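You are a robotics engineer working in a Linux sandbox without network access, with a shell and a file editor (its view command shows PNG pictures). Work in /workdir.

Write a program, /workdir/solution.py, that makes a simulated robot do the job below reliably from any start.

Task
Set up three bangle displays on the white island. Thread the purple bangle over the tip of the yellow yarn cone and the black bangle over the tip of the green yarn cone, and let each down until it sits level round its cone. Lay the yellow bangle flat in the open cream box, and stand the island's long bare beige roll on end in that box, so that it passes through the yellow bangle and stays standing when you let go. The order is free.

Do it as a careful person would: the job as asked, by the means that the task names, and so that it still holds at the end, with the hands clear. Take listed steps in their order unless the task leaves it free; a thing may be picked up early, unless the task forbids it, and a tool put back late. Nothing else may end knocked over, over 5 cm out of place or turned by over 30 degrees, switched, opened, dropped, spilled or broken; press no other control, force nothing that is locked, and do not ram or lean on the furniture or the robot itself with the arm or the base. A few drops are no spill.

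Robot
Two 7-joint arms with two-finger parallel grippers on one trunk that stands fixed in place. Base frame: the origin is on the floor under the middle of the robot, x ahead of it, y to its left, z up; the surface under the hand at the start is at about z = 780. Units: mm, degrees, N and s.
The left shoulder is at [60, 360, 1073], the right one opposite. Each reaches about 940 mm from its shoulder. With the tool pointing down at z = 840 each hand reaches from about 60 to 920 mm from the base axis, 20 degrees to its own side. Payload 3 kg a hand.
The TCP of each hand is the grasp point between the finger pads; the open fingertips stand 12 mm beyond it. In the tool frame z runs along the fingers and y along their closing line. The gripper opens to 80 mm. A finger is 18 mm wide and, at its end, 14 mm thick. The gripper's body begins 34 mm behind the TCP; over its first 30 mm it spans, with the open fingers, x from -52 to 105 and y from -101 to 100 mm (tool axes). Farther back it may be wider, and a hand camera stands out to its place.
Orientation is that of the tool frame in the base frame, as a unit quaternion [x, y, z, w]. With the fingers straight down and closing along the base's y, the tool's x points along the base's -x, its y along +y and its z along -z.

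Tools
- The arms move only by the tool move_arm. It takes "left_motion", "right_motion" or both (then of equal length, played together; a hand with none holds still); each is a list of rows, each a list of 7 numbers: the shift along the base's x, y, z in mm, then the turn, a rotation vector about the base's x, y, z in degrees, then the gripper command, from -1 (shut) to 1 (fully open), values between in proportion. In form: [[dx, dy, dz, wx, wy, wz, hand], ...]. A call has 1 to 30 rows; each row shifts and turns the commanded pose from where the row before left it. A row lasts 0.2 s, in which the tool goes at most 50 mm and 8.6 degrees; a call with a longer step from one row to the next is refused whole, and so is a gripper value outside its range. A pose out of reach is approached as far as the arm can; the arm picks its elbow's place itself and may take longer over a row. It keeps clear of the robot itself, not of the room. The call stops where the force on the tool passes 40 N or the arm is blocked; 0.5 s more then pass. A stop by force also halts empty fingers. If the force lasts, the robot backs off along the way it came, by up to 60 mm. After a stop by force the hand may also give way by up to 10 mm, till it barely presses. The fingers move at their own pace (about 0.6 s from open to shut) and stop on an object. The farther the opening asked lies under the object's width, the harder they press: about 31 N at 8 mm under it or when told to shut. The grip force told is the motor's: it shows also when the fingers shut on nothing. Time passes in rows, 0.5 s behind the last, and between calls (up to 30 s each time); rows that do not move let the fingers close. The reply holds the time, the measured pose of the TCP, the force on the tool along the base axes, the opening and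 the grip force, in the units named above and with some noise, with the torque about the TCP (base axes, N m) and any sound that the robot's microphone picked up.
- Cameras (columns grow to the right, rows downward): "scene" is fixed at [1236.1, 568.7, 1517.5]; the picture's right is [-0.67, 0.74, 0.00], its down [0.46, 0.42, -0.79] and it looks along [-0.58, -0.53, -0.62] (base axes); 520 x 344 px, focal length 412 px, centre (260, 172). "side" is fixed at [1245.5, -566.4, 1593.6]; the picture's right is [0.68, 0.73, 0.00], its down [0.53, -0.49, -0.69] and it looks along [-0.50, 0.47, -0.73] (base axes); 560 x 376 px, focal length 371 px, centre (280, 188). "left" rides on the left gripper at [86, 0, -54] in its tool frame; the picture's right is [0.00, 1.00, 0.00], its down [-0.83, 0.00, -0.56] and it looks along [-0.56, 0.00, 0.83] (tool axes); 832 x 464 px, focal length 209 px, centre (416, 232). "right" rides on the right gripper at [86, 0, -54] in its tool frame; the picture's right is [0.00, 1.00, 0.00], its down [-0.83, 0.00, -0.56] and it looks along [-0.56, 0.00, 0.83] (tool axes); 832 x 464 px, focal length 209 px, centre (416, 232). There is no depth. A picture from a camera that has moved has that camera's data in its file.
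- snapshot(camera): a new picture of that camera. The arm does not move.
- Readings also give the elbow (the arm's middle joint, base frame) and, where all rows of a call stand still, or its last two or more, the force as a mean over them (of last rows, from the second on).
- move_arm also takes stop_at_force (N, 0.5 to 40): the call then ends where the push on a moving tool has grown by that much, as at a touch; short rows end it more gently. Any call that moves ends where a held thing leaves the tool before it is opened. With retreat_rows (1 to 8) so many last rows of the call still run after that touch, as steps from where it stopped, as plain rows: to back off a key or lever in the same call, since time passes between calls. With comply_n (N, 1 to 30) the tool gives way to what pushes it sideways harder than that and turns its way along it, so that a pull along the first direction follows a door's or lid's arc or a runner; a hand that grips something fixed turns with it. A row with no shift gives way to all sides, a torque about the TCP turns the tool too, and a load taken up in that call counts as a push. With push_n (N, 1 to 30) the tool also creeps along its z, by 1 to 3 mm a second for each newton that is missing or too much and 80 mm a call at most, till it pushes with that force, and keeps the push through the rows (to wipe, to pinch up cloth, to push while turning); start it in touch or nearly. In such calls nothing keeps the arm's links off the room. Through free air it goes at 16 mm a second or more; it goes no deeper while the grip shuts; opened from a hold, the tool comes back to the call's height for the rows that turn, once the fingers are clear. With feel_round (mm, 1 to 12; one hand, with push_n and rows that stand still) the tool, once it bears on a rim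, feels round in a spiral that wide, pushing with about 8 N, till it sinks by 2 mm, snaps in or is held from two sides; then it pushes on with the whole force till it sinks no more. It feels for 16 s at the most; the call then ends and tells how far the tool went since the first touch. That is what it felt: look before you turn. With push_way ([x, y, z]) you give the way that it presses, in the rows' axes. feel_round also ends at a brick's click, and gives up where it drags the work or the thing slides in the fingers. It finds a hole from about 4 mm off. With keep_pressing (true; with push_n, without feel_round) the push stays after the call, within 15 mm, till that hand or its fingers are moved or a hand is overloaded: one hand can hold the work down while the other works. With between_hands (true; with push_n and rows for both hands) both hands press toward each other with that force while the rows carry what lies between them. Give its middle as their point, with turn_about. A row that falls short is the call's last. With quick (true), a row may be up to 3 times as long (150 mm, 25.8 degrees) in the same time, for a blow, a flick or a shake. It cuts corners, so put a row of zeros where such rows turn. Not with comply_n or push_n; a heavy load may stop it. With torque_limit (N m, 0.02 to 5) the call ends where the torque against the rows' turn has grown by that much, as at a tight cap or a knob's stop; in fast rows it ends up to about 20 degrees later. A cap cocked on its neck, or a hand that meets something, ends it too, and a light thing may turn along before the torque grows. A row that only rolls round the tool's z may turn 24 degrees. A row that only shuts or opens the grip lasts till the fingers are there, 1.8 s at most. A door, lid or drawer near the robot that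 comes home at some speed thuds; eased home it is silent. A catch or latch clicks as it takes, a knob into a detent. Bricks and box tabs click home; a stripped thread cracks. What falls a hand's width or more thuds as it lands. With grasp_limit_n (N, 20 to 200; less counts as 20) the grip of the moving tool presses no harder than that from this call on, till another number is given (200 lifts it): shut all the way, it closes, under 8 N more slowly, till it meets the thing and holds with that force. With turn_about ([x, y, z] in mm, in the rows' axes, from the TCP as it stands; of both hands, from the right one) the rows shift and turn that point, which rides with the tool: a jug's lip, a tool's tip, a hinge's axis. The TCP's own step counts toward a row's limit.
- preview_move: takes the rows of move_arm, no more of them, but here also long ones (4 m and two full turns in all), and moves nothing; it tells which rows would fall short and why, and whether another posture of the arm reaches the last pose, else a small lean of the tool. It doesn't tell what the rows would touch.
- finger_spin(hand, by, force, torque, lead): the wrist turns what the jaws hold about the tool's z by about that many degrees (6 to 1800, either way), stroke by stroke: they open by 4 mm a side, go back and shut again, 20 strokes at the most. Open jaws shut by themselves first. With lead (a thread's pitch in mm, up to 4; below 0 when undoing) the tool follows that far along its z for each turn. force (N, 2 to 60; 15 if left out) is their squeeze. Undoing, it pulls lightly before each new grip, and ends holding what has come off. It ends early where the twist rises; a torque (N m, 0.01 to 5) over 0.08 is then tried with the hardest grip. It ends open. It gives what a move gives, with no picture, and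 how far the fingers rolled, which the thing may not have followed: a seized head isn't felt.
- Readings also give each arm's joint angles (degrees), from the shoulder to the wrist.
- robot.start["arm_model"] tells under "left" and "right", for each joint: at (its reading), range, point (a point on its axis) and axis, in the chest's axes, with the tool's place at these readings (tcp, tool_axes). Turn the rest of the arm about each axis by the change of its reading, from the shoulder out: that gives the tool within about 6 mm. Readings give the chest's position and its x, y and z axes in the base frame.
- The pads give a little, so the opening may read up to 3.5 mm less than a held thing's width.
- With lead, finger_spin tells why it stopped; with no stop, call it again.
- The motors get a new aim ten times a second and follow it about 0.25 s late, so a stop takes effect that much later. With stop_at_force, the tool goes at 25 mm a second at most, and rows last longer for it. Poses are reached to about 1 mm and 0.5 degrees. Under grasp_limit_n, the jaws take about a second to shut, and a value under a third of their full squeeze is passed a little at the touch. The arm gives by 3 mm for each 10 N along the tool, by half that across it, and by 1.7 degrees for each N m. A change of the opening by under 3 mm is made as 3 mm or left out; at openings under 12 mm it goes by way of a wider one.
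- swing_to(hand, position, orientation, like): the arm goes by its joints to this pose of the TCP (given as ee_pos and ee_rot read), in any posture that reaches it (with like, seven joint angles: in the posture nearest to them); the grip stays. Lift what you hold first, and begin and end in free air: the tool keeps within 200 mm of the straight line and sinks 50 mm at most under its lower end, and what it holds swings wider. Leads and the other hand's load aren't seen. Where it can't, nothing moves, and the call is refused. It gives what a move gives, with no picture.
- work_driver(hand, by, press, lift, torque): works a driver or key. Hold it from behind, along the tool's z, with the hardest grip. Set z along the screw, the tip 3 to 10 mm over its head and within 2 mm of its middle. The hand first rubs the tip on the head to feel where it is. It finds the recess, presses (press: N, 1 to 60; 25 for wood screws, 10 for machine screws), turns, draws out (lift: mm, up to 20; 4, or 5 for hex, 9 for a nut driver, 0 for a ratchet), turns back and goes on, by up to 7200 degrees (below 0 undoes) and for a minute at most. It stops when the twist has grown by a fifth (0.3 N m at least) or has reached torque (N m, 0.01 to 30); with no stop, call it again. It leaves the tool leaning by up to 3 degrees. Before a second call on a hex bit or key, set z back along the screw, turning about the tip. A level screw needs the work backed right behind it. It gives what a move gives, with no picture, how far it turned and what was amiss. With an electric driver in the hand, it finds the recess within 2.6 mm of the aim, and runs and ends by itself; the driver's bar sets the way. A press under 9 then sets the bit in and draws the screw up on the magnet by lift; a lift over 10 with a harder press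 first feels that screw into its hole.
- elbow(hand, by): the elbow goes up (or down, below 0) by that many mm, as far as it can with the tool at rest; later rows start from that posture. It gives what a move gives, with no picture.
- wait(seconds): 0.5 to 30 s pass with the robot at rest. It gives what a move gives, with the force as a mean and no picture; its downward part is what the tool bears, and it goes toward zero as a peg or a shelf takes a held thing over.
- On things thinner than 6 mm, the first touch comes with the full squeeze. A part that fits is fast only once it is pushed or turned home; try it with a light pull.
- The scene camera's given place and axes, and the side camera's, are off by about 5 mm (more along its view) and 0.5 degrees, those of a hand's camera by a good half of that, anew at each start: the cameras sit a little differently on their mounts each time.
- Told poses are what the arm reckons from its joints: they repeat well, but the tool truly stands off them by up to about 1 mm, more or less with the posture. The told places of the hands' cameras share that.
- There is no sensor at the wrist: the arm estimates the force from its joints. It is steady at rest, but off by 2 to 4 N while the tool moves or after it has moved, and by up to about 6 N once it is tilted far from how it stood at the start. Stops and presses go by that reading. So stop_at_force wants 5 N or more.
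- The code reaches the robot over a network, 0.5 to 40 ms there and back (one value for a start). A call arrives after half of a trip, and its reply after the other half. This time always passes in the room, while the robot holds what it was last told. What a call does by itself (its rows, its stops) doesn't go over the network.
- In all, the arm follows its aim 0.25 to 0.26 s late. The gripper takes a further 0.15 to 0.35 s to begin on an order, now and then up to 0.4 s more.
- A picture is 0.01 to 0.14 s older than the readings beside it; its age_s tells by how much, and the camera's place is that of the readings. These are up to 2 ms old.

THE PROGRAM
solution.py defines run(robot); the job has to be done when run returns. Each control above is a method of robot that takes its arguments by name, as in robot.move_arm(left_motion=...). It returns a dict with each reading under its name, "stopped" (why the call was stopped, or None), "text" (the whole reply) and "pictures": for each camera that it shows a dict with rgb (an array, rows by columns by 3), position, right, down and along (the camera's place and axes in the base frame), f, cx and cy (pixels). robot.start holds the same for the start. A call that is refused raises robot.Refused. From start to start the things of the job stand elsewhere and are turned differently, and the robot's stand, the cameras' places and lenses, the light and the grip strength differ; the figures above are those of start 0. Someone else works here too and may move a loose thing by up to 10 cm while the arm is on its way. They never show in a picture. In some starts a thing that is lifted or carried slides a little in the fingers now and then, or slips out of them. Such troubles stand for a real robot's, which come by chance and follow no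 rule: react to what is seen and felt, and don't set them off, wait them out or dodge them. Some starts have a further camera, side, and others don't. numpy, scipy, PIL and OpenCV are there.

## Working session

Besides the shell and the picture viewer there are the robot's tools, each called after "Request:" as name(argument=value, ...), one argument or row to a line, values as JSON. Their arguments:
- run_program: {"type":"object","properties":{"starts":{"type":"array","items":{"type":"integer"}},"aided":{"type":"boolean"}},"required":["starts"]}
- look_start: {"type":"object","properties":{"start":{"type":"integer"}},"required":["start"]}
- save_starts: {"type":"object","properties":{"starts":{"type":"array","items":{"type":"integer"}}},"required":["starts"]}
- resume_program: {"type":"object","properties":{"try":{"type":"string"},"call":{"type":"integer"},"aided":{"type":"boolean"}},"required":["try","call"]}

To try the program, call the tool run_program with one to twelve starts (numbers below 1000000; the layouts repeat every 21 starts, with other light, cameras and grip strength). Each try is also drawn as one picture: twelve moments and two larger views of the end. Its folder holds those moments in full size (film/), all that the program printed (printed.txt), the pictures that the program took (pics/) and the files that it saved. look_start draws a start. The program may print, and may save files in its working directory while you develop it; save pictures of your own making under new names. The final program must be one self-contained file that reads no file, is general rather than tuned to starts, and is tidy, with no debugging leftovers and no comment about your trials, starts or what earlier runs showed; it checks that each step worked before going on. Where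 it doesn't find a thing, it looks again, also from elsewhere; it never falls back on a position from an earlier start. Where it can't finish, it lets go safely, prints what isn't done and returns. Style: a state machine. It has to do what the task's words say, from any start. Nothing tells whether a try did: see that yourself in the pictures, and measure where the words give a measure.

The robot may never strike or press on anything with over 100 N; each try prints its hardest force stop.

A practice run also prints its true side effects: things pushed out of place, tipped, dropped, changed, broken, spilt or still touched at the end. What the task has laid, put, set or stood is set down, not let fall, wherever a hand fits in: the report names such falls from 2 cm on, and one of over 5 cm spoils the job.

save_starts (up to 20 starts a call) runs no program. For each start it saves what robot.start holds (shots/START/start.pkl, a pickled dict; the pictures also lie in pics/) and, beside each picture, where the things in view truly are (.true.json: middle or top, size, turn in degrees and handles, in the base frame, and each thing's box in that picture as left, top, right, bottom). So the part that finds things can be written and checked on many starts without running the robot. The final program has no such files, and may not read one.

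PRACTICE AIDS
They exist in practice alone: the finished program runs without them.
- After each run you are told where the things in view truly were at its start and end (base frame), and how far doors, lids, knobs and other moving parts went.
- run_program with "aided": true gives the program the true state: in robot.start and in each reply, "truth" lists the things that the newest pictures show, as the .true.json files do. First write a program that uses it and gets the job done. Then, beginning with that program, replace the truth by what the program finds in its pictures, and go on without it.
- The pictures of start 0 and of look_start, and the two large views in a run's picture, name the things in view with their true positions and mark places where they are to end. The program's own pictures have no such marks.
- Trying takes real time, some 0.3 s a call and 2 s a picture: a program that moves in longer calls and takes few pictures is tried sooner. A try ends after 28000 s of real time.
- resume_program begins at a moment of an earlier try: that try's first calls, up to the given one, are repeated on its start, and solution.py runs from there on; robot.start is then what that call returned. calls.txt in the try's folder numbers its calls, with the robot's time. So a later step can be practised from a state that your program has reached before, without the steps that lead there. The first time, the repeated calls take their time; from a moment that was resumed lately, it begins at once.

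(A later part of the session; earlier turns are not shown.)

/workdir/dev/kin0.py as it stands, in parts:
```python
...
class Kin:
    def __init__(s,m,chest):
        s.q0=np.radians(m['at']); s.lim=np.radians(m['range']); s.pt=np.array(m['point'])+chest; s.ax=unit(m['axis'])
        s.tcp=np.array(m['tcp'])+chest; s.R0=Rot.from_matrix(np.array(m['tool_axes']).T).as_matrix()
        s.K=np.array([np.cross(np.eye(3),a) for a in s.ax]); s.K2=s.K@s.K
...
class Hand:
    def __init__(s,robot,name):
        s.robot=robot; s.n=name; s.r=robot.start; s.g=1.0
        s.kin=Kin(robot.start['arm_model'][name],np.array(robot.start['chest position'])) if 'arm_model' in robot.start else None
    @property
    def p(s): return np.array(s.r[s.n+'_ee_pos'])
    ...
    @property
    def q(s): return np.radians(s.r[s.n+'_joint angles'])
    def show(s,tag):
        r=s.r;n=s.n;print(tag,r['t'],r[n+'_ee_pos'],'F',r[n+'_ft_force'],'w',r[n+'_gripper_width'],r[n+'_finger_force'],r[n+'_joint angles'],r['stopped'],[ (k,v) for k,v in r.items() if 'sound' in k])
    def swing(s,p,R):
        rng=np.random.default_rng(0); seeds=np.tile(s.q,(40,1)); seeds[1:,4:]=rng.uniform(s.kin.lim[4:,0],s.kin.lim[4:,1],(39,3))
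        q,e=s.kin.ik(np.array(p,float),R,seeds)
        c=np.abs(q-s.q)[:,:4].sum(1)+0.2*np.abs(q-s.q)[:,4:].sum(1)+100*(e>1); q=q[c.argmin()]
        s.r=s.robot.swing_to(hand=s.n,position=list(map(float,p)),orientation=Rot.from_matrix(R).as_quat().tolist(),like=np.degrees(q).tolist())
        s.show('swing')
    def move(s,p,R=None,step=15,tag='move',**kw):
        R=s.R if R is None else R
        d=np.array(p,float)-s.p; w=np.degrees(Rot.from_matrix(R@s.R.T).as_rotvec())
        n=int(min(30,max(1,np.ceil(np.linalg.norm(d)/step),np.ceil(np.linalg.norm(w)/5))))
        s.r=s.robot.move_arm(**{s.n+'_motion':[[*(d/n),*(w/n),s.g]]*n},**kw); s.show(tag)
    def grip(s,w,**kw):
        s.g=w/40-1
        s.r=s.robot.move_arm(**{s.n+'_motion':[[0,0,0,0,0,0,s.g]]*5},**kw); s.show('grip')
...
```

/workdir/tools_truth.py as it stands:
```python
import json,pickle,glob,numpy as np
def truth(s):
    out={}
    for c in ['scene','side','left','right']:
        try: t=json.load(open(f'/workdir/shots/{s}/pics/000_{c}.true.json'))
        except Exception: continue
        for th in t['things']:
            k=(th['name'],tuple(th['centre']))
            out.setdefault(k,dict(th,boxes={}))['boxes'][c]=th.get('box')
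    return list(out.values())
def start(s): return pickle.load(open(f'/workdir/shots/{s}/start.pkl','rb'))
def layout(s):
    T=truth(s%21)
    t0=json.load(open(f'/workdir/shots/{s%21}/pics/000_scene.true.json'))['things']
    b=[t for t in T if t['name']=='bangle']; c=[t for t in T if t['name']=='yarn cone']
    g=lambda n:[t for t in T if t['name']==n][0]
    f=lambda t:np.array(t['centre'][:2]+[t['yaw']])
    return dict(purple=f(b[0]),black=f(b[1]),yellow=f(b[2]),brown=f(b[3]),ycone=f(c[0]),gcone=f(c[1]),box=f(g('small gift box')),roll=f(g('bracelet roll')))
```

```bash
cd /workdir; mkdir -p src; cat > src/00_head.py <<'E'
"""Sets up three bangle displays on the island.

The things are found with the two hand cameras, by fitting their outlines to
colour edges.  Grips and paths are chosen with a model of the arms, the things
and whatever else stands on the island.  A state machine (class Job) does the
steps, checks each one, and goes back to looking when a check fails.

Units are mm, N and degrees; a pose is a 4 x 4 matrix in the base frame.
"""
import itertools
from collections import Counter, namedtuple

import cv2
import numpy as np
from scipy import ndimage, optimize
from scipy.spatial.transform import Rotation

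TABLE = 780.0
UP = np.array([0.0, 0.0, 1.0])
OPEN = 80.0


# --------------------------------------------------------------------------
# Geometry
# --------------------------------------------------------------------------

def unit(v):
    v = np.asarray(v, float)
    return v / np.maximum(np.linalg.norm(v, axis=-1, keepdims=True), 1e-9)


def heading(yaw):
    return np.array([np.cos(np.radians(yaw)), np.sin(np.radians(yaw)), 0.0])


def turn(axis, degrees):
    return Rotation.from_rotvec(unit(axis) * degrees, degrees=True).as_matrix()


def pose_of(position, rotation=None):
    pose = np.eye(4)
    pose[:3, 3] = position
    if rotation is not None:
        pose[:3, :3] = rotation
    return pose


def shifted(pose, shift):
    return pose_of(pose[:3, 3] + shift, pose[:3, :3])


def to_world(pose, points):
    return points @ pose[:3, :3].T + pose[:3, 3]


def to_local(pose, points):
    return (points - pose[:3, 3]) @ pose[:3, :3]


def tool_rotation(yaw, tilt):
    """Fingers raised by tilt from straight down towards yaw, the camera ahead of them."""
    out = heading(yaw)
    sin, cos = np.sin(np.radians(tilt)), np.cos(np.radians(tilt))
    x, z = cos * out + sin * UP, sin * out - cos * UP
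    return np.column_stack([x, np.cross(z, x), z])


def lean(pose):
    """Angle between a pose's z axis and the vertical line."""
    return np.degrees(np.arccos(min(1.0, abs(pose[2, 2]))))


def apart(a, b):
    """Distance of two poses, seen from above."""
    return np.linalg.norm(a[:2, 3] - b[:2, 3])


def ramp(x, zero, one):
    return np.clip((x - zero) / (one - zero), 0, 1)


def corners(xs, ys, zs):
    return np.array(list(itertools.product(xs, ys, zs)), float)


def circle(radius, z, count=36):
    angle = np.linspace(0, 2 * np.pi, count, endpoint=False)
    return np.column_stack([radius * np.cos(angle), radius * np.sin(angle), np.full(count, z)])


def outside_by(*excess):
    """Signed distance to a solid, from how far a point exceeds each of its bounds."""
    return (np.sqrt(sum(np.maximum(e, 0) ** 2 for e in excess))
            + np.minimum(np.maximum.reduce(excess), 0))


E
cat > src/10_things.py <<'E'
# --------------------------------------------------------------------------
# The things
# --------------------------------------------------------------------------

class Shape:
    """points span the outline, holes are the rims of a bore, distance is signed."""

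    holes = ()
    turns = (0,)

    def resting(self, x, y, yaw=0.0):
        return pose_of([x, y, TABLE], turn(UP, yaw))

    def bulk(self, points):
        return self.distance(points)


class Bangle(Shape):
    RADIUS, BORE, HALF = 39.0, 31.0, 8.0
    points = np.vstack([circle(r, z) for r, z in ((36.5, -8), (39, -4), (39, 4), (36.5, 8))])
    holes = (circle(BORE, -6), circle(BORE, 6))
    sight_height = HALF

    def resting(self, x, y, yaw=0.0):
        return pose_of([x, y, TABLE + self.HALF])

    def distance(self, p):
        rho = np.hypot(p[..., 0], p[..., 1])
        return outside_by(np.maximum(rho - self.RADIUS, self.BORE - rho),
                          np.abs(p[..., 2]) - self.HALF)


class Cone(Shape):
    FOOT, SHOULDER, YARN, TIP, HEIGHT = 39.0, 27.5, 116.0, 13.0, 135.0
    SEAT = 96.0                 # height of the middle of a bangle that sits on it
    points = np.vstack([circle(FOOT, 2), circle(SHOULDER, YARN)])
    sight_height = 60.0

    def distance(self, p):
        rho, z = np.hypot(p[..., 0], p[..., 1]), p[..., 2]
        radius = np.interp(z, [0, self.YARN], [self.FOOT, self.SHOULDER])
        return np.minimum(outside_by(rho - radius, z - self.YARN),
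                          outside_by(rho - self.TIP, z - self.HEIGHT))


class Box(Shape):
    HALF, HEIGHT, WALL = 55.0, 45.0, 4.0
    points = corners((-HALF, HALF), (-HALF, HALF), (0, HEIGHT))
    turns = range(0, 90, 10)
    sight_height = 2.0

    def bulk(self, p):
        return outside_by(np.abs(p[..., 0]) - self.HALF, np.abs(p[..., 1]) - self.HALF,
                          p[..., 2] - self.HEIGHT)

    def distance(self, p):
        inner = self.HALF - self.WALL
        cavity = np.minimum(inner - np.abs(p[..., :2]).max(-1), p[..., 2] - self.WALL)
        return np.maximum(self.bulk(p), cavity)


class Roll(Shape):
    RADIUS, HALF = 21.0, 135.0
    points = np.vstack([circle(21.0, z) for z in np.linspace(-HALF, HALF, 10)])
    turns = range(0, 180, 6)
    sight_height = RADIUS

    def resting(self, x, y, yaw=0.0):
        return pose_of([x, y, TABLE + self.RADIUS], turn(UP, yaw) @ turn([0, 1, 0], 90))

    def distance(self, p):
        return outside_by(np.hypot(p[..., 0], p[..., 1]) - self.RADIUS,
                          np.abs(p[..., 2]) - self.HALF)


class Thing:
    def __init__(self, colour, kind, shape):
        self.name = f"{colour} {kind}"
        self.colour = colour
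        self.shape = shape
        self.pose = None

    @property
    def place(self):
        return self.pose[:3, 3]

    def distance(self, points):
        return self.shape.distance(to_local(self.pose, points))

    def bulk(self, points):
        return self.shape.bulk(to_local(self.pose, points))


E
cat > src/20_vision.py <<'E'
# --------------------------------------------------------------------------
# Seeing
# --------------------------------------------------------------------------

PAD_MIDDLES = np.array([[3.0, -44.5, 0.0], [3.0, 44.5, 0.0]])   # open pads, tool frame
SLIDE = np.eye(6)[:2]                   # freedoms of a fit: rows of (shift, turn)
SLIDE_AND_TURN = np.eye(6)[[0, 1, 5]]
FREE = np.eye(6)

Fit = namedtuple("Fit", "pose support seen")


def colour_cast(pictures):
    """The tint of a camera, from the bright and unclipped parts of its pictures."""
    pixels = np.vstack([p["rgb"][::4, ::4].reshape(-1, 3) for p in pictures]).astype(float)
    pixels = pixels[pixels.max(1) < 250]
    pixels = pixels[pixels.mean(1) > np.median(pixels.mean(1))]
    return np.median(pixels / pixels.mean(1, keepdims=True), 0)


def colour_maps(rgb, cast):
    """For each colour, how much of it (0 to 1) every pixel shows."""
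    image = rgb / cast
    image = (image / np.percentile(image[::4, ::4].mean(2), 80)).astype(np.float32)
    hue, sat, val = cv2.split(cv2.cvtColor(cv2.GaussianBlur(image, (0, 0), 0.6), cv2.COLOR_RGB2HSV))

    def near(middle, full, none):
        return ramp(np.abs((hue - middle + 180) % 360 - 180), none, full)

    return {
        "yellow": near(48, 8, 16) * ramp(sat, 0.12, 0.65),
        "purple": near(267, 22, 40) * ramp(sat, 0.04, 0.42),
        "green": near(92, 22, 36) * ramp(sat, 0.08, 0.55),
        "brown": near(20, 10, 18) * ramp(sat, 0.05, 0.45),
        "black": ramp(val, 0.7, 0.25) * ramp(sat * val, 0.13, 0.07),
        "cream": near(42, 14, 26) * ramp(sat, 0.04, 0.2) * ramp(sat, 0.55, 0.36),
        "bare": ramp(sat, 0.13, 0.09) * ramp(val, 0.38, 0.46),
        "light": val,
    }


def gripper_parts(opening):
    """Convex pieces of the gripper that its own camera sees, as points in the tool frame."""
    parts = [corners((-21, 20), (-104, 104), (-36, -100))]
    for side in (-1, 1):
        def block(half, near, far, z):
            return corners((-half, half), side * (opening / 2 + np.array([near, far])), (z,))
        parts += [np.vstack([block(9, 0, 15, 13), block(9.5, 0, 16, -5)]),
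                  np.vstack([block(9.5, 8, 16, -5), block(11, 18, 28, -24)]),
                  np.vstack([block(11, 14, 28, -20), block(11, 10, 28, -42)])]
    return parts


class View:
    """A hand camera's picture, with the parts that show the robot marked as hidden."""

    def __init__(self, picture, tool, cast):
        self.tool = tool
        self.told = pose_of(picture["position"],
                            np.column_stack([picture[k] for k in ("right", "down", "along")]))
        self.camera = self.told
        self.focal = picture["f"]
        self.middle = np.array([picture["cx"], picture["cy"]]) - 0.5
        self.maps = colour_maps(picture["rgb"], cast)
        self.clear = np.ones(picture["rgb"].shape[:2], np.float32)

    def project(self, points):
        local = to_local(self.camera, points)
        depth = np.maximum(local[..., 2], 1e-3)
        return self.middle + self.focal * local[..., :2] / depth[..., None], depth

    @staticmethod
    def sample(image, pixels):
        return ndimage.map_coordinates(image, [pixels[..., 1], pixels[..., 0]], order=1)

    def cover(self, solids, grow):
        """Mask of the convex solids, each given by its points."""
        mask = np.zeros(self.clear.shape, np.uint8)
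        for points in solids:
            pixels, depth = self.project(points)
            if (depth > 8).sum() > 2:
                cv2.fillConvexPoly(mask, cv2.convexHull(pixels[depth > 8].round().astype(np.int32)), 1)
        return cv2.dilate(mask, np.ones((2 * grow + 1, 2 * grow + 1), np.uint8))

    def settle(self, mount, opening, balls):
        """Applies the camera's mounting error and hides the gripper and the other arm."""
        self.camera = self.told @ mount
        solids = [to_world(self.tool, part) for part in gripper_parts(opening)]
        solids += [middle + 0.9 * radius * corners(*[(-1, 1)] * 3) for middle, radius in balls]
        self.clear = 1 - self.cover(solids, 2).astype(np.float32)
        self.clear[[0, 1, -2, -1]] = self.clear[:, [0, 1, -2, -1]] = 0
        return self


def mounting_error(views):
    """How a camera sits on its hand, from where the open pads lie in its pictures."""
    dark = (np.max([v.maps["light"] for v in views], 0) < 0.45).astype(np.uint8)
    dark = cv2.morphologyEx(dark, cv2.MORPH_OPEN, np.ones((5, 5), np.uint8))
    _, _, stats, middles = cv2.connectedComponentsWithStats(dark)
    middles = middles[1:][stats[1:, cv2.CC_STAT_AREA] > 600]
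    view = views[-1]
    pads = to_local(view.told, to_world(view.tool, PAD_MIDDLES))

    def mount(x):
        return pose_of(x[:3], Rotation.from_rotvec(x[3:], degrees=True).as_matrix())

    def pixels(x):
        local = to_local(mount(x), pads)
        return view.middle + view.focal * local[:, :2] / local[:, 2:]

    gaps = np.linalg.norm(pixels(np.zeros(6))[:, None] - middles, axis=2)
    if not len(middles) or gaps.min(1).max() > 35:
        return None
    found = middles[gaps.argmin(1)]
    spread = np.array([2, 2, 4, 0.3, 0.3, 0.3])
    best = optimize.least_squares(
        lambda x: np.r_[(pixels(x) - found).ravel() / 0.4, x / spread], np.zeros(6))
    return mount(best.x)


def hull_samples(view, points):
    """Points along the outline of a convex solid, and its outward normals in the picture."""
    pixels, depth = view.project(points)
    points, pixels = points[depth > 8], pixels[depth > 8]
    if len(points) < 3:
        return np.zeros((0, 3)), np.zeros((0, 2))
    start = cv2.convexHull(pixels.astype(np.float32), returnPoints=False)[:, 0]
    end = np.roll(start, -1)
    along = pixels[end] - pixels[start]
    run = np.r_[0, np.cumsum(np.minimum(np.linalg.norm(along, axis=1), 300))]
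    marks = np.linspace(0, run[-1], int(np.clip(run[-1] / 3, 24, 160)), endpoint=False)
    edge = np.searchsorted(run, marks, "right") - 1
    share = ((marks - run[edge]) / np.maximum(np.diff(run)[edge], 1e-6))[:, None]
    return (points[start][edge] * (1 - share) + points[end][edge] * share,
            unit(along[edge][:, ::-1] * [1, -1]))


def outline(view, shape, pose, others):
    """The part of a shape's outline that the view can show."""
    parts = [hull_samples(view, to_world(pose, shape.points))]
    for rim in shape.holes:
        points, normals = hull_samples(view, to_world(pose, rim))
        parts.append((points, -normals))
    points, normals = (np.vstack(part) for part in zip(*parts))
    keep = view.sample(view.clear, view.project(points)[0]) > 0.99
    points, normals = points[keep], normals[keep]
    steps = np.r_[4:60:3, 60:200:8][:, None]
    rays = points[:, None] + unit(view.camera[:3, 3] - points)[:, None] * steps
    keep = shape.distance(to_local(pose, rays)).min(1, initial=9) > -0.7
    for other in others:
        if np.linalg.norm(other.place[:2] - pose[:2, 3]) < 330:
            keep &= other.distance(rays).min(1, initial=9) > 0.7
    return points[keep], normals[keep]


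def find_edges(view, colour, pixels, normals, reach):
    """Offset along each normal of the place where the colour ends, and that edge's strength."""
    steps = np.arange(-np.ceil(reach) - 2, np.ceil(reach) + 2.1, 0.5)
    lines = pixels[:, None] + steps[:, None] * normals[:, None]
    profile = view.sample(view.maps[colour], lines)
    fall = ndimage.correlate1d(profile, np.array([1, 2, 2, 1, 0, -1, -2, -2, -1]) / 6, axis=1)
    fall *= ndimage.minimum_filter1d(view.sample(view.clear, lines), 5, axis=1) > 0.99
    best = (fall * np.exp(-0.5 * (steps / reach) ** 2))[:, 4:-4].argmax(1) + 4
    before, peak, after = (fall[np.arange(len(best)), best + k] for k in (-1, 0, 1))
    fine = np.clip(0.5 * (after - before) / np.maximum(2 * peak - before - after, 1e-6), -1, 1)
    return steps[best] + 0.5 * fine, peak


def fit(thing, pose, freedom, views, others, reach=10.0):
    """Moves a pose within its freedom till the thing's outline lies on its colour's edges."""
    scale = np.array([1, 1, 1, 0.02, 0.02, 0.02])
    freedom = freedom * scale
    for span in np.r_[reach, np.geomspace(reach, 1.5, 6), 0]:
        rows, misses, weights, hits = [], [], [], []
        for view in views:
            points, normals = outline(view, thing.shape, pose, others)
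            if len(points) < 6:
                continue
            pixels, depth = view.project(points)
            per_mm = view.focal / np.median(depth)
            width = 1.5 + max(span, 1.5) * per_mm
            miss, strength = find_edges(view, thing.colour, pixels, normals, width)
            slope = np.column_stack([view.focal * normals,
                                     -np.sum(normals * (pixels - view.middle), 1)])
            slope = slope / depth[:, None] @ view.camera[:3, :3].T
            rows.append(np.hstack([slope, np.cross(points - pose[:3, 3], slope)]) @ freedom.T)
            misses.append(miss)
            weights.append(ramp(strength, 0.1, 0.3) / (1 + (miss / (0.4 * width)) ** 2) ** 2)
            hits.append((strength > 0.16) & (np.abs(miss) < 1 + 1.2 * per_mm))
        if not rows:
            return Fit(pose, 0.0, 0)
        if span:
            rows, weights = np.vstack(rows), np.concatenate(weights)
            step = np.linalg.solve(rows.T * weights @ rows + 0.3 * np.eye(len(freedom)),
                                   rows.T * weights @ np.concatenate(misses)) @ freedom
            pose = pose_of(pose[:3, 3] + step[:3],
                           Rotation.from_rotvec(step[3:]).as_matrix() @ pose[:3, :3])
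    hits = np.concatenate(hits)
    return Fit(pose, hits.mean(), len(hits))


def proposals(thing, views, count, raised=0.0):
    """The most likely resting poses of a thing, from a top view of its colour."""
    cell, shape = 4.0, thing.shape
    grid = np.stack(np.meshgrid(np.arange(330, 1120, cell), np.arange(-780, 720, cell),
                                TABLE + shape.sight_height + raised, indexing="ij"), -1)[:, :, 0]
    total, weight = 0, 1e-3
    for view in views:
        pixels, depth = view.project(grid)
        shown = view.sample(view.clear, pixels) / np.maximum(depth / 300, 0.5)
        total, weight = total + shown * view.sample(view.maps[thing.colour], pixels), weight + shown
    top = (total / weight).astype(np.float32)
    span = np.arange(-160, 161, cell)
    patch = np.stack(np.meshgrid(span, span, TABLE + shape.sight_height, indexing="ij"), -1)[:, :, 0]
    scores = []
    for yaw in shape.turns:
        gap = shape.distance(to_local(shape.resting(0, 0, yaw), patch))
        inside, around = gap < 0, (gap > 8) & (gap < 22)
        scores.append(cv2.filter2D(top, -1, inside / inside.sum() - around / around.sum()))
    score, turns = np.max(scores, 0), np.argmax(scores, 0)
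    peaks = np.argwhere((score == ndimage.maximum_filter(score, 13)) & (score > 0.1))
    peaks = sorted(map(tuple, peaks), key=lambda peak: -score[peak])[:count]
    return [shifted(shape.resting(*grid[peak][:2], shape.turns[turns[peak]]), raised * UP)
            for peak in peaks]


class Clutter:
    """The space that other things may fill: what no view shows to be empty."""

    CELL = 10.0
    LOW = np.array([350.0, -850.0, TABLE + 8])
    SIZE = (85, 160, 48)

    def __init__(self, views, things):
        cells = self.LOW + self.CELL * np.moveaxis(np.indices(self.SIZE), 0, -1)
        empty, filled = np.zeros(self.SIZE, bool), np.zeros(self.SIZE, int)
        for view in views:
            known = view.cover([to_world(t.pose, t.shape.points * 1.08) for t in things], 3)
            bare = cv2.erode((view.maps["bare"] > 0.5).astype(np.uint8), np.ones((2, 2), np.uint8))
            verdict = (view.clear * np.where(bare, 1, 2 - 2 * known)).astype(np.uint8)
            column, row = np.moveaxis(view.project(cells)[0].round().clip(0, 9999).astype(int), -1, 0)
            seen = verdict[row.clip(0, len(verdict) - 1), column.clip(0, verdict.shape[1] - 1)]
            empty |= seen == 1
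            filled += seen == 2
        self.solid = (filled >= 2) & ~empty
        for thing in things:
            self.solid[self.solid] = thing.bulk(cells[self.solid]) > 10
        self.field = self.CELL * (ndimage.distance_transform_edt(~self.solid) - 0.5
                                  - ndimage.distance_transform_edt(self.solid))

    def bulk(self, points):
        index = np.moveaxis((points - self.LOW) / self.CELL, -1, 0)
        return ndimage.map_coordinates(self.field, index, order=1, mode="nearest")


E
cat > dev/vt.py <<'E'
import sys; sys.path[:0]=['/workdir','/workdir/dev']
from tools_truth import *; import time
exec(''.join(open(f'/workdir/src/{n}.py').read() for n in ('00_head','10_things','20_vision')))
np.set_printoptions(suppress=True,precision=2,linewidth=200)
def tool(r,h): return pose_of(r[h+'_ee_pos'],Rotation.from_quat(r[h+'_ee_rot']).as_matrix())
def things():
    return dict(ycone=Thing('yellow','cone',Cone()),gcone=Thing('green','cone',Cone()),box=Thing('cream','box',Box()),roll=Thing('cream','roll',Roll()),
      purple=Thing('purple','bangle',Bangle()),black=Thing('black','bangle',Bangle()),yellow=Thing('yellow','bangle',Bangle()),brown=Thing('brown','bangle',Bangle()))
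def draw(view,rgb,T,S=2):
    im=cv2.resize(rgb,None,fx=S,fy=S,interpolation=cv2.INTER_CUBIC)
    im[cv2.resize(view.clear,None,fx=S,fy=S)<.5]//=2
    for t in T:
        if t.pose is None: continue
        P,N=outline(view,t.shape,t.pose,[o for o in T if o is not t and o.pose is not None])
        for u in view.project(P)[0]: cv2.circle(im,tuple(((u+.5)*S).astype(int).tolist()),1,(255,0,0),-1)
    return im
E
cat > /tmp/f.py <<'E'
exec(open('/workdir/dev/vt.py').read())
log=pickle.load(open('runs/007_start105/log.pkl','rb')); V=[];P=[]
for h in('left','right'):
    ls=[l for l in log if l['cam']==h]; cast=colour_cast([l['pic'] for l in ls])
    vs=[View(l['pic'],tool(l['read'],h),cast) for l in ls]; m=mounting_error(vs); print(m[:3,3],[to_local(v.tool,v.told[:3,3]) for v in vs])
    print(vs[-1].project(to_world(vs[-1].tool,PAD_MIDDLES)))
    V+=[v.settle(m,80,[]) for v in vs]; P+=[l['pic']['rgb'] for l in ls]
T=things(); L=layout(105)
for k,t in T.items():
    t0=time.time(); others=[o for o in T.values() if o.pose is not None]
    fs=[fit(t,p,SLIDE if len(t.shape.turns)==1 else SLIDE_AND_TURN,V,others,12) for p in proposals(t,V,4)]
    b=max(fs,key=lambda f:f.support); t.pose=b.pose
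    print(k,b.pose[:2,3]-L[k][:2],[round(f.support,2) for f in fs],round(time.time()-t0,2))
t0=time.time();C=Clutter(V,list(T.values()));print(time.time()-t0)
H=(C.solid*np.arange(1,49)).max(2)*10
hm=cv2.resize(cv2.applyColorMap(np.sqrt(H/480*255**2).astype(np.uint8),cv2.COLORMAP_JET)[::-1,::-1],(832,464),interpolation=0)[:,:,::-1]
cv2.imwrite('v/fit.png',np.vstack([draw(V[5],P[5],list(T.values()))[250:],np.hstack([hm,draw(V[0],P[0],list(T.values()),1)])])[:,:,::-1])
E
python3 /tmp/f.py
```

```text
[-0.42 -1.1  -3.41] [array([ 85.9,   0.2, -53.8]), array([ 86.16,  -0.13, -53.81]), array([ 85.97,   0.27, -54.31])]
(array([[313.65, 318.87],
       [516.87, 318.42]]), array([91.56, 91.51]))
[ 0.21  0.31 -3.11] [array([ 85.5,   0.6, -54. ]), array([ 86.76,  -0.65, -53.99]), array([ 87.01,  -0.11, -53.56])]
(array([[314.81, 321.6 ],
       [518.07, 321.31]]), array([91.6 , 91.44]))
ycone [1.07 0.77] [np.float64(0.86), np.float64(0.12), np.float64(0.1), np.float64(0.13)] 0.17
gcone [ 2.09 -0.83] [np.float64(0.84)] 0.09
box [1.38 0.6 ] [np.float64(0.97), np.float64(0.08), np.float64(0.1), np.float64(0.07)] 0.27
roll [0.4  0.29] [np.float64(0.95), np.float64(0.13), np.float64(0.08), np.float64(0.02)] 0.47
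purple [1.32 2.79] [np.float64(0.74), np.float64(0.11), np.float64(0.12)] 0.22
black [ 1.27 -0.25] [np.float64(0.83), np.float64(0.25), np.float64(0.2), np.float64(0.16)] 0.27
yellow [320.67 111.52] [np.float64(0.78), np.float64(0.93), np.float64(0.12), np.float64(0.09)] 0.27
brown [ 0.77 -0.68] [np.float64(0.78), np.float64(0.32), np.float64(0.1), np.float64(0.11)] 0.28
0.36971044540405273
```

View /workdir/v/fit.png

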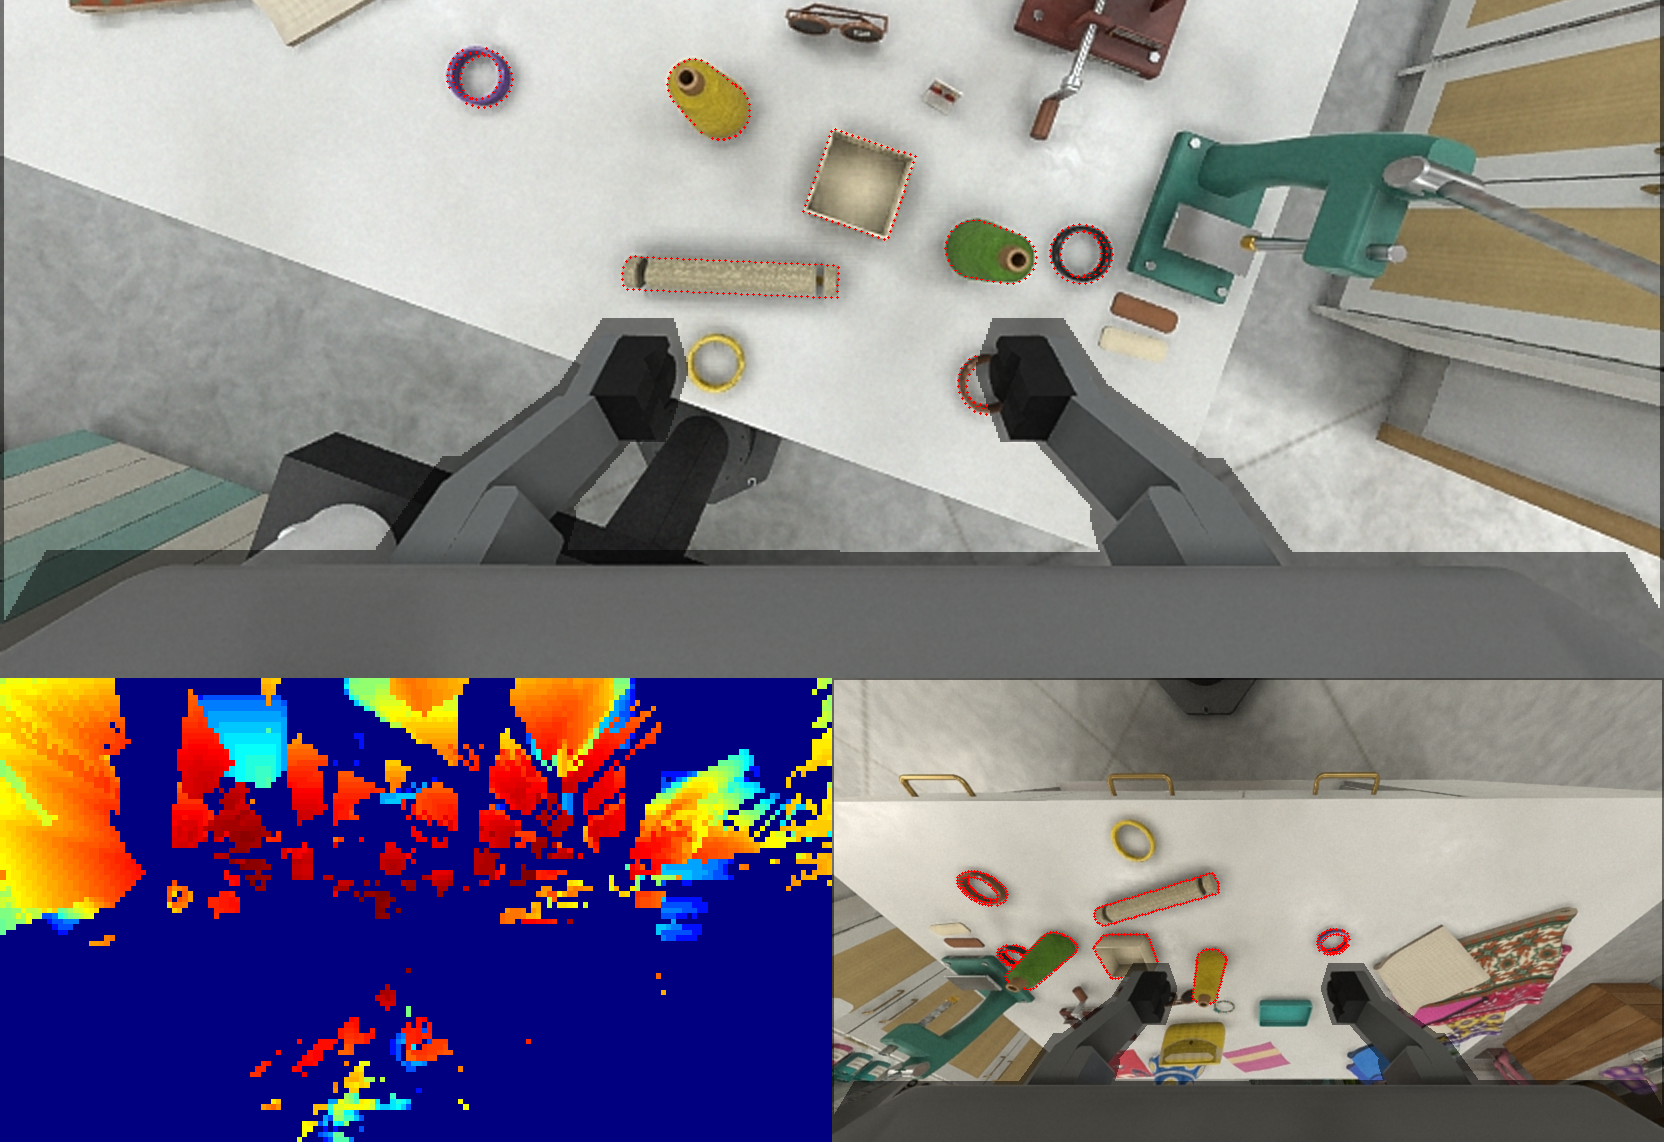

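```bash
cd /workdir; cat > src/30_arm.py <<'E'
# --------------------------------------------------------------------------
# The arms
# --------------------------------------------------------------------------

class Setback(Exception):
    """A step did not go as planned."""


def balls_at(xs, ys, zs, radius):
    middles = corners(xs, ys, zs)
    return np.column_stack([middles, np.full(len(middles), radius)])


def hand_balls(opening):
    """Balls (x, y, z, radius) in the tool frame that fill the fingers, the hand and its camera."""
    fingers = [balls_at((-3.5, 3.5), (-opening / 2 - out, opening / 2 + out), (z,), 7.5)
               for out, z in ((7, 5.5), (7, -2), (13, -11), (19, -20), (19, -29))]
    return np.vstack(fingers + [
        balls_at((-11, 11), np.linspace(-95, 95, 20), (-43,), 9),
        balls_at((0,), np.linspace(-82, 82, 9), (-58, -84), 23),
        balls_at((-42,), (-7, 7), (-55, -70), 12),
        balls_at((95,), (0,), (-65,), 23),
        balls_at((45, 65), (0,), (-83,), 12),
        balls_at((0,), (-62, 62), (-130,), 34),
        balls_at((0,), (0,), (-125, -165, -205, -225), 52)])


def placed(poses, balls):
    """The balls as they stand for each of the poses."""
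    middles = balls[:, :3] @ np.swapaxes(poses[..., :3, :3], -1, -2) + poses[..., None, :3, 3]
    return np.concatenate([middles, np.broadcast_to(balls[:, 3:], middles[..., :1].shape)], -1)


class Chain:
    """Kinematics of one arm, for many postures (rows of joint angles) at once."""

    STRAIGHT_ELBOW = 30.0
    # Balls of the wrist and forearm: along the sixth axis, towards the elbow, radius.
    FOREARM = np.array([[0, 0, 66], [72, 0, 64], [75, 60, 58], [55, 130, 58],
                        [20, 200, 66], [0, 280, 70], [0, 380, 110]], float)

    def __init__(self, model, chest):
        self.rest = np.array(model["at"])
        self.low, self.high = np.array(model["range"], float).T
        self.low[3] = max(self.low[3], self.STRAIGHT_ELBOW)
        self.points = to_world(chest, np.array(model["point"]))
        self.axes = unit(model["axis"]) @ chest[:3, :3].T
        tool = Rotation.from_matrix(np.transpose(model["tool_axes"])).as_matrix()
        self.tool = chest @ pose_of(model["tcp"], tool)

    def forward(self, joints):
        """Tool poses, and a point on each joint's axis with that axis."""
        angles = np.radians(joints - self.rest)[:, :, None, None]
        rotation, shift = np.tile(np.eye(3), (len(joints), 1, 1)), 0
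        points, axes = [], []
        for j, (point, axis) in enumerate(zip(self.points, self.axes)):
            points.append(rotation @ point + shift)
            axes.append(rotation @ axis)
            cross = np.cross(np.eye(3), axis)
            rotation = rotation @ (np.eye(3) + np.sin(angles[:, j]) * cross
                                   + (1 - np.cos(angles[:, j])) * (cross @ cross))
            shift = points[-1] - rotation @ point
        poses = np.tile(np.eye(4), (len(joints), 1, 1))
        poses[:, :3, :3], poses[:, :3, 3] = rotation, shift
        return poses @ self.tool, np.stack(points, 1), np.stack(axes, 1)

    def solve(self, targets, joints, rounds, settle=0):
        """Postures near the given ones that reach the targets, and whether they do.

        In the first settle rounds the joints also move away from their limits.
        """
        middle, half = (self.low + self.high) / 2, (self.high - self.low) / 2
        for count in range(rounds):
            poses, points, axes = self.forward(joints)
            twist = Rotation.from_matrix(targets[..., :3, :3] @ np.swapaxes(poses[:, :3, :3], 1, 2))
            error = np.hstack([targets[..., :3, 3] - poses[:, :3, 3], 200 * twist.as_rotvec()])
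            across = np.concatenate([np.cross(axes, poses[:, None, :3, 3] - points), 200 * axes], 2)
            jacobian = np.swapaxes(across, 1, 2)
            wish = -0.3 * ((joints - middle) / half) ** 5
            wish[:, 2] -= 0.15 * np.radians(joints[:, 2])
            wish = wish[..., None] * (count < settle)
            step = wish + across @ np.linalg.solve(jacobian @ across + 100 * np.eye(6),
                                                   error[..., None] - jacobian @ wish)
            step = np.degrees(step[..., 0])
            step *= 25 / np.maximum(25, np.abs(step).max(1, keepdims=True))
            joints = np.clip(joints + step, self.low + 3, self.high - 3)
        return joints, np.linalg.norm(error, axis=1) < 1.0

    def margin(self, joints):
        return np.minimum(joints - self.low, self.high - joints).min(-1)

    def balls(self, joints, carried):
        """Balls that fill the arm in each posture, after those that its tool carries."""
        poses, points, axes = self.forward(joints)
        wrist, back = points[:, 5, None], unit(points[:, 3] - points[:, 5])[:, None]
        middles = wrist + self.FOREARM[:, :1] * axes[:, 5, None] + self.FOREARM[:, 1:2] * back
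        radii = np.broadcast_to(self.FOREARM[:, 2:], middles[..., :1].shape)
        return np.concatenate([placed(poses, carried), np.concatenate([middles, radii], 2)], 1)


class Arm:
    """One arm's moves.  Both arms share the dictionary of the newest readings."""

    def __init__(self, robot, side, readings):
        self.robot, self.side, self.readings = robot, side, readings
        self.sign = 1 if side == "left" else -1
        chest = pose_of(readings["chest position"], np.transpose(readings["chest axes"]))
        self.chain = Chain(readings["arm_model"][side], chest)
        self.asked = OPEN
        self.load = self.grip = self.in_hand = None

    @property
    def pose(self):
        return pose_of(self.readings[self.side + "_ee_pos"],
                       Rotation.from_quat(self.readings[self.side + "_ee_rot"]).as_matrix())

    @property
    def joints(self):
        return np.array(self.readings[self.side + "_joint angles"])

    @property
    def opening(self):
        return self.readings[self.side + "_gripper_width"]

    def carried(self):
        """Balls of the hand and of what it holds, in the tool frame."""
        balls = hand_balls(self.opening)
        if self.load:
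            balls = np.vstack([placed(self.in_hand, self.load.shape.balls), balls])
        return balls

    def balls(self):
        return self.chain.balls(self.joints[None], self.carried())[0]

    def call(self, control, **arguments):
        """Runs a control and tells whether it ran to its end."""
        try:
            reply = getattr(self.robot, control)(**arguments)
        except self.robot.Refused as refusal:
            raise Setback(f"the {self.side} arm refused a move: {refusal}") from None
        self.readings.update(reply)
        return not reply["stopped"]

    def rows(self, step, count, **options):
        row = [*map(float, step), self.asked / (OPEN / 2) - 1]
        return self.call("move_arm", **{self.side + "_motion": [row] * count}, **options)

    def rest(self):
        self.call("wait", seconds=0.5)

    def set_opening(self, opening):
        self.asked = opening
        self.rows(np.zeros(6), 3)

    def check_hold(self):
        if self.load and not self.grip.holds(self.opening):
            raise Setback(f"the {self.load.name} is not in the {self.side} hand")

    def slide(self, target, pace=20.0, force=None):
        """Straight move, of pace mm a row at the most; tells whether nothing stopped it."""
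        shift = target[:3, 3] - self.pose[:3, 3]
        twist = Rotation.from_matrix(target[:3, :3] @ self.pose[:3, :3].T).as_rotvec(degrees=True)
        count = int(np.clip(max(np.linalg.norm(shift) / pace, np.linalg.norm(twist) / 3) + 1, 1, 30))
        options = {"stop_at_force": force} if force else {}
        free = self.rows(np.r_[shift, twist] / count, count, **options)
        self.check_hold()
        return free

    def move(self, target, pace=20.0, force=None):
        """Straight move that has to arrive.  A first light stop may be noise, so it goes on once."""
        if not self.slide(target, pace, force) and force:
            self.slide(target, pace, force + 3)
        if np.linalg.norm(target[:3, 3] - self.pose[:3, 3]) > 4:
            raise Setback(f"the {self.side} hand stopped short of its aim")

    def swing(self, path, target):
        """Follows the postures of a path in short legs, and ends at the target pose."""
        stops = [q for a, b in zip(path, path[1:])
                 for q in np.linspace(a, b, int(np.abs(b - a).max() / 60) + 2)[1:]]
        poses = self.chain.forward(np.array(stops))[0]
        poses[-1] = target
        for joints, pose in zip(stops, poses):
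            free = self.call("swing_to", hand=self.side, position=pose[:3, 3].tolist(),
                             orientation=Rotation.from_matrix(pose[:3, :3]).as_quat().tolist(),
                             like=joints.tolist())
            self.check_hold()
            if not free:
                raise Setback(f"the {self.side} arm was stopped on its way")


E
cat > src/40_plan.py <<'E'
# --------------------------------------------------------------------------
# Planning
# --------------------------------------------------------------------------

class Grip(namedtuple("Grip", "in_hand before hold widths back cost")):
    """A way to hold a thing.

    in_hand: the thing's pose in the tool frame; before, hold: the openings asked
    before and while holding; widths: what the opening reads while the thing is held;
    back: the way (tool frame) along which the fingers come and go beside the thing.
    """

    def holds(self, opening):
        return self.widths[0] < opening < self.widths[1]


def outside_grip(tilt):
    """Across a bangle, which leaves its bore free.  The fingers slide in from the side."""
    tool = pose_of([-4, 0, 8.8], tool_rotation(0, tilt))
    return Grip(np.linalg.inv(tool), OPEN, 0.0, (55, 79), -26 * tool[0, :3], abs(tilt - 38) / 40)


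def inside_grip(tilt):
    """Fingers spread in a bangle's bore, which lets it down between close walls."""
    tool = pose_of([-tilt / 10, 0, 8.5 + tilt / 12], tool_rotation(0, tilt))
    return Grip(np.linalg.inv(tool), 14.0, 48.0, (22, 42), np.zeros(3), abs(tilt) / 40)


def roll_grip(above_middle, camera_up, opening):
    """Across the roll, between its middle and the end that will be on top."""
    rotation = tool_rotation(0, 90) @ turn(UP, 0 if camera_up else 180)
    cost = abs(above_middle - 30) / 100 + 0.2 * (opening < 70) + 0.3 * (not camera_up)
    return Grip(np.linalg.inv(pose_of([-1, 0, above_middle], rotation)),
                opening, 0.0, (32, 50), np.zeros(3), cost)


OUTSIDE_GRIPS = [outside_grip(tilt) for tilt in (24, 36, 46)]
INSIDE_GRIPS = [inside_grip(tilt) for tilt in (0, 12, 22, 32)]
ROLL_GRIPS = [roll_grip(*choice) for choice in itertools.product((5, 30, 60), (True, False), (74, 56))]

# A route is a row of tool poses, which the arm enters at the first and then follows in
# straight moves.  An option adds the postures along it and its cost.
Option = namedtuple("Option", "cost route joints")


def pick_route(tool, grip):
    beside = shifted(tool, tool[:3, :3] @ grip.back)
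    return [shifted(beside, height * UP) for height in (120, 80, 40, 0)] + [tool]


def place_route(tool, heights, leave):
    """Down through the heights to the tool pose, then away along leave (tool frame)."""
    down = [shifted(tool, height * UP) for height in np.linspace(heights[0], 0, 4)]
    return down + [shifted(tool, tool[:3, :3] @ leave)]


def spun(pose, step):
    """A round thing's pose, turned about its own axis in steps."""
    return [pose @ pose_of(0, turn(UP, angle)) for angle in range(0, 360, step)]


class Planner:
    """Finds postures and paths of one arm that keep clear of everything else."""

    TRUNK = 190.0               # the robot's stand reaches to this x
    ROOMY = 30.0

    def __init__(self, arm, things, clutter, other_balls, random):
        self.arm, self.chain, self.random = arm, arm.chain, random
        self.things, self.clutter = things, clutter
        self.other_balls = other_balls[other_balls[:, 3] > 20] + [0, 0, 0, 12]

    def gaps(self, balls, entered=None):
        """For each obstacle, its gap to the nearest of the balls; entered counts as hollow."""
        middles, radii = balls[..., :3], balls[..., 3]
        fields = [t.distance(middles) if t is entered else t.bulk(middles) for t in self.things]
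        if self.clutter:
            fields.append(self.clutter.bulk(middles) + 4)
        gaps = [(field - radii).min(-1) for field in fields]
        gaps.append((middles[..., 2] - TABLE - radii).min(-1) * 3 + 6)
        near = balls[..., radii.reshape(-1, radii.shape[-1])[0] > 20, :]
        between = np.linalg.norm(near[..., None, :3] - self.other_balls[:, :3], axis=-1)
        gaps.append((between - near[..., 3:] - self.other_balls[:, 3]).min((-1, -2)) / 2)
        return np.stack(gaps, -1)

    def crowding(self, gaps):
        """Cost of the gaps along each route; infinite where something is touched."""
        gaps = gaps.min(1)
        return np.where(gaps.min(1) > 0.5, 3 * (ramp(gaps, self.ROOMY, 0) ** 2).sum(1), np.inf)

    def options(self, routes, opening, entered=None, extra=0.0):
        """The ways to follow the routes, the cheapest first."""
        routes, hand = np.array(routes), hand_balls(opening)
        extra = extra + np.zeros(len(routes))
        able = np.isfinite(self.crowding(self.gaps(placed(routes, hand), entered)) + extra)
        able &= np.linalg.norm(routes[:, -1, :3, 3] - self.chain.points[0], axis=1) < 1020
        which = np.repeat(np.flatnonzero(able), 12)
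        if not len(which):
            return []
        joints = np.tile([0.0, 35.0, 0.0, 95.0, 0.0, 0.0, 0.0], (len(which), 1))
        joints[:, 2] = self.random.uniform(-25, 25, len(which))
        joints[:, 4:] = self.random.uniform(self.chain.low[4:], self.chain.high[4:], (len(which), 3))
        lowest = routes[0, :, 2, 3].argmin()
        joints, reached = self.chain.solve(routes[which, lowest], joints, 40, settle=30)
        which, postures = which[reached], {lowest: joints[reached]}
        if not len(which):
            return []
        reached = True
        for k in [*range(lowest - 1, -1, -1), *range(lowest + 1, routes.shape[1])]:
            postures[k], there = self.chain.solve(routes[which, k], postures[k + np.sign(lowest - k)], 8)
            reached = reached & there
        joints = np.stack([postures[k] for k in sorted(postures)], 1)
        balls = self.chain.balls(joints.reshape(-1, 7), hand).reshape(*joints.shape[:2], -1, 4)
        margin = self.chain.margin(joints).min(1)
        cost = (extra[which] + self.crowding(self.gaps(balls, entered))
                + 3 * ramp(margin, 24, 4) ** 2
                + np.abs(joints[:, :, 2]).max(1) / 90
                + np.ptp(joints, axis=1).max(1) / 90
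                + np.abs(joints[:, 0] - self.arm.joints).sum(1) / 900)
        good = reached & (margin > 5) & np.isfinite(cost)
        good &= (balls[:, :, :-2, 0] - balls[:, :, :-2, 3]).min((1, 2)) > self.TRUNK - 60
        return sorted((Option(cost[i], routes[which[i]], joints[i]) for i in np.flatnonzero(good)),
                      key=lambda option: option.cost)

    def path(self, goal):
        """Postures from the present one to the goal, with clear joint moves between them."""
        start, carried = self.arm.joints, self.arm.carried()

        def clearance(joints):
            balls = self.chain.balls(joints, carried)
            front = (balls[:, :len(carried), 0] - balls[:, :len(carried), 3]).min(1) - self.TRUNK
            return np.minimum(self.gaps(balls).min(1), front)

        def slack(path):
            joints = np.vstack([np.linspace(a, b, int(np.abs(b - a).max() / 3) + 2)
                                for a, b in zip(path, path[1:])])
            gaps = clearance(joints)
            wanted = np.minimum(gaps[0] + 0.5 * np.abs(joints - start).max(1),
                                gaps[-1] + 0.5 * np.abs(joints - goal).max(1))
            return (gaps - np.minimum(wanted, self.ROOMY)).min(), gaps.min() - min(gaps[0], gaps[-1], 8)

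        lift = np.array([0, -1, 0, 0.4, 0, 0, 0])
        paths = [[start, goal]]
        paths += [[start, start + a * lift, goal + b * lift, goal]
                  for a, b in itertools.product((0, 7, 15, 26), repeat=2) if a + b]
        for _ in range(60):
            aside = self.random.normal(8 * lift, [12, 8, 12, 12, 25, 20, 25], (2, 7))
            paths.append([start, start + 0.2 * (goal - start) + aside[0],
                          goal + 0.2 * (start - goal) + aside[1], goal])
        paths = [np.array([p[0]] + [q for q, last in zip(p[1:], p) if (q != last).any()] + [goal] * (len(p) == 2 and (start == goal).all()))
                 for p in paths if all(self.chain.margin(q) > 5 for q in p[1:-1])]
        paths.sort(key=lambda p: (np.abs(np.diff(p, axis=0)) @ [3, 3, 2, 2, 1, 1, 0.5]).sum())
        tight = []
        for path in paths:
            roomy, safe = slack(path)
            if roomy > -3:
                return path
            if safe > -2:
                tight.append((roomy, path))
        if not tight:
            raise Setback(f"no clear path for the {self.arm.side} arm")
        return max(tight, key=lambda found: found[0])[1]


E
python3 - <<'E'
import re
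s=open('/workdir/src/10_things.py').read()
s=s.replace('''    sight_height = HALF

''','''    balls = np.column_stack([circle(33, 0, 20), np.full(20, 9.0)])
    sight_height = HALF

''')
s=s.replace('''    turns = range(0, 180, 6)
''','''    balls = np.array([[0, 0, z, 23] for z in np.linspace(-120, 120, 13)])
    turns = range(0, 180, 6)
''')
s=s.replace('"""points span the outline, holes are the rims of a bore, distance is signed."""','''"""A rigid shape in its own frame.

    points span its outline, holes are the rims of a bore, and balls fill it.  distance
    is signed; bulk is the same with hollows filled.  turns and sight_height tell in
    which yaws and at which height to search for it on the island.
    """''')
open('/workdir/src/10_things.py','w').write(s)
E
cat > /tmp/g.py <<'E'
exec(open('/workdir/dev/vt.py').read()); exec(open('/workdir/src/30_arm.py').read())
d=start(0); log=pickle.load(open('runs/003_start0/log.pkl','rb'))
import re
ch={h:Arm(None,h,d).chain for h in('left','right')}
for run,h in(('005','left'),('006','right')):
  E=[]
  for l in open(f'runs/{run}_start0/printed.txt'):
    m=re.match(r'(move|hover|grip) \S+ (\[.*?\]) F \[.*?\] w \S+ \S+ (\[.*?\])',l)
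    if m: E.append(ch[h].forward(np.array([eval(m[3])]))[0][0,:3,3]-eval(m[2]))
  print(np.abs(E).max(0),np.std(E,0))
E
python3 /tmp/g.py
```

```text
[0.77 0.76 0.87] [0.35 0.39 0.51]
[0.82 1.07 0.97] [0.31 0.41 0.39]
```

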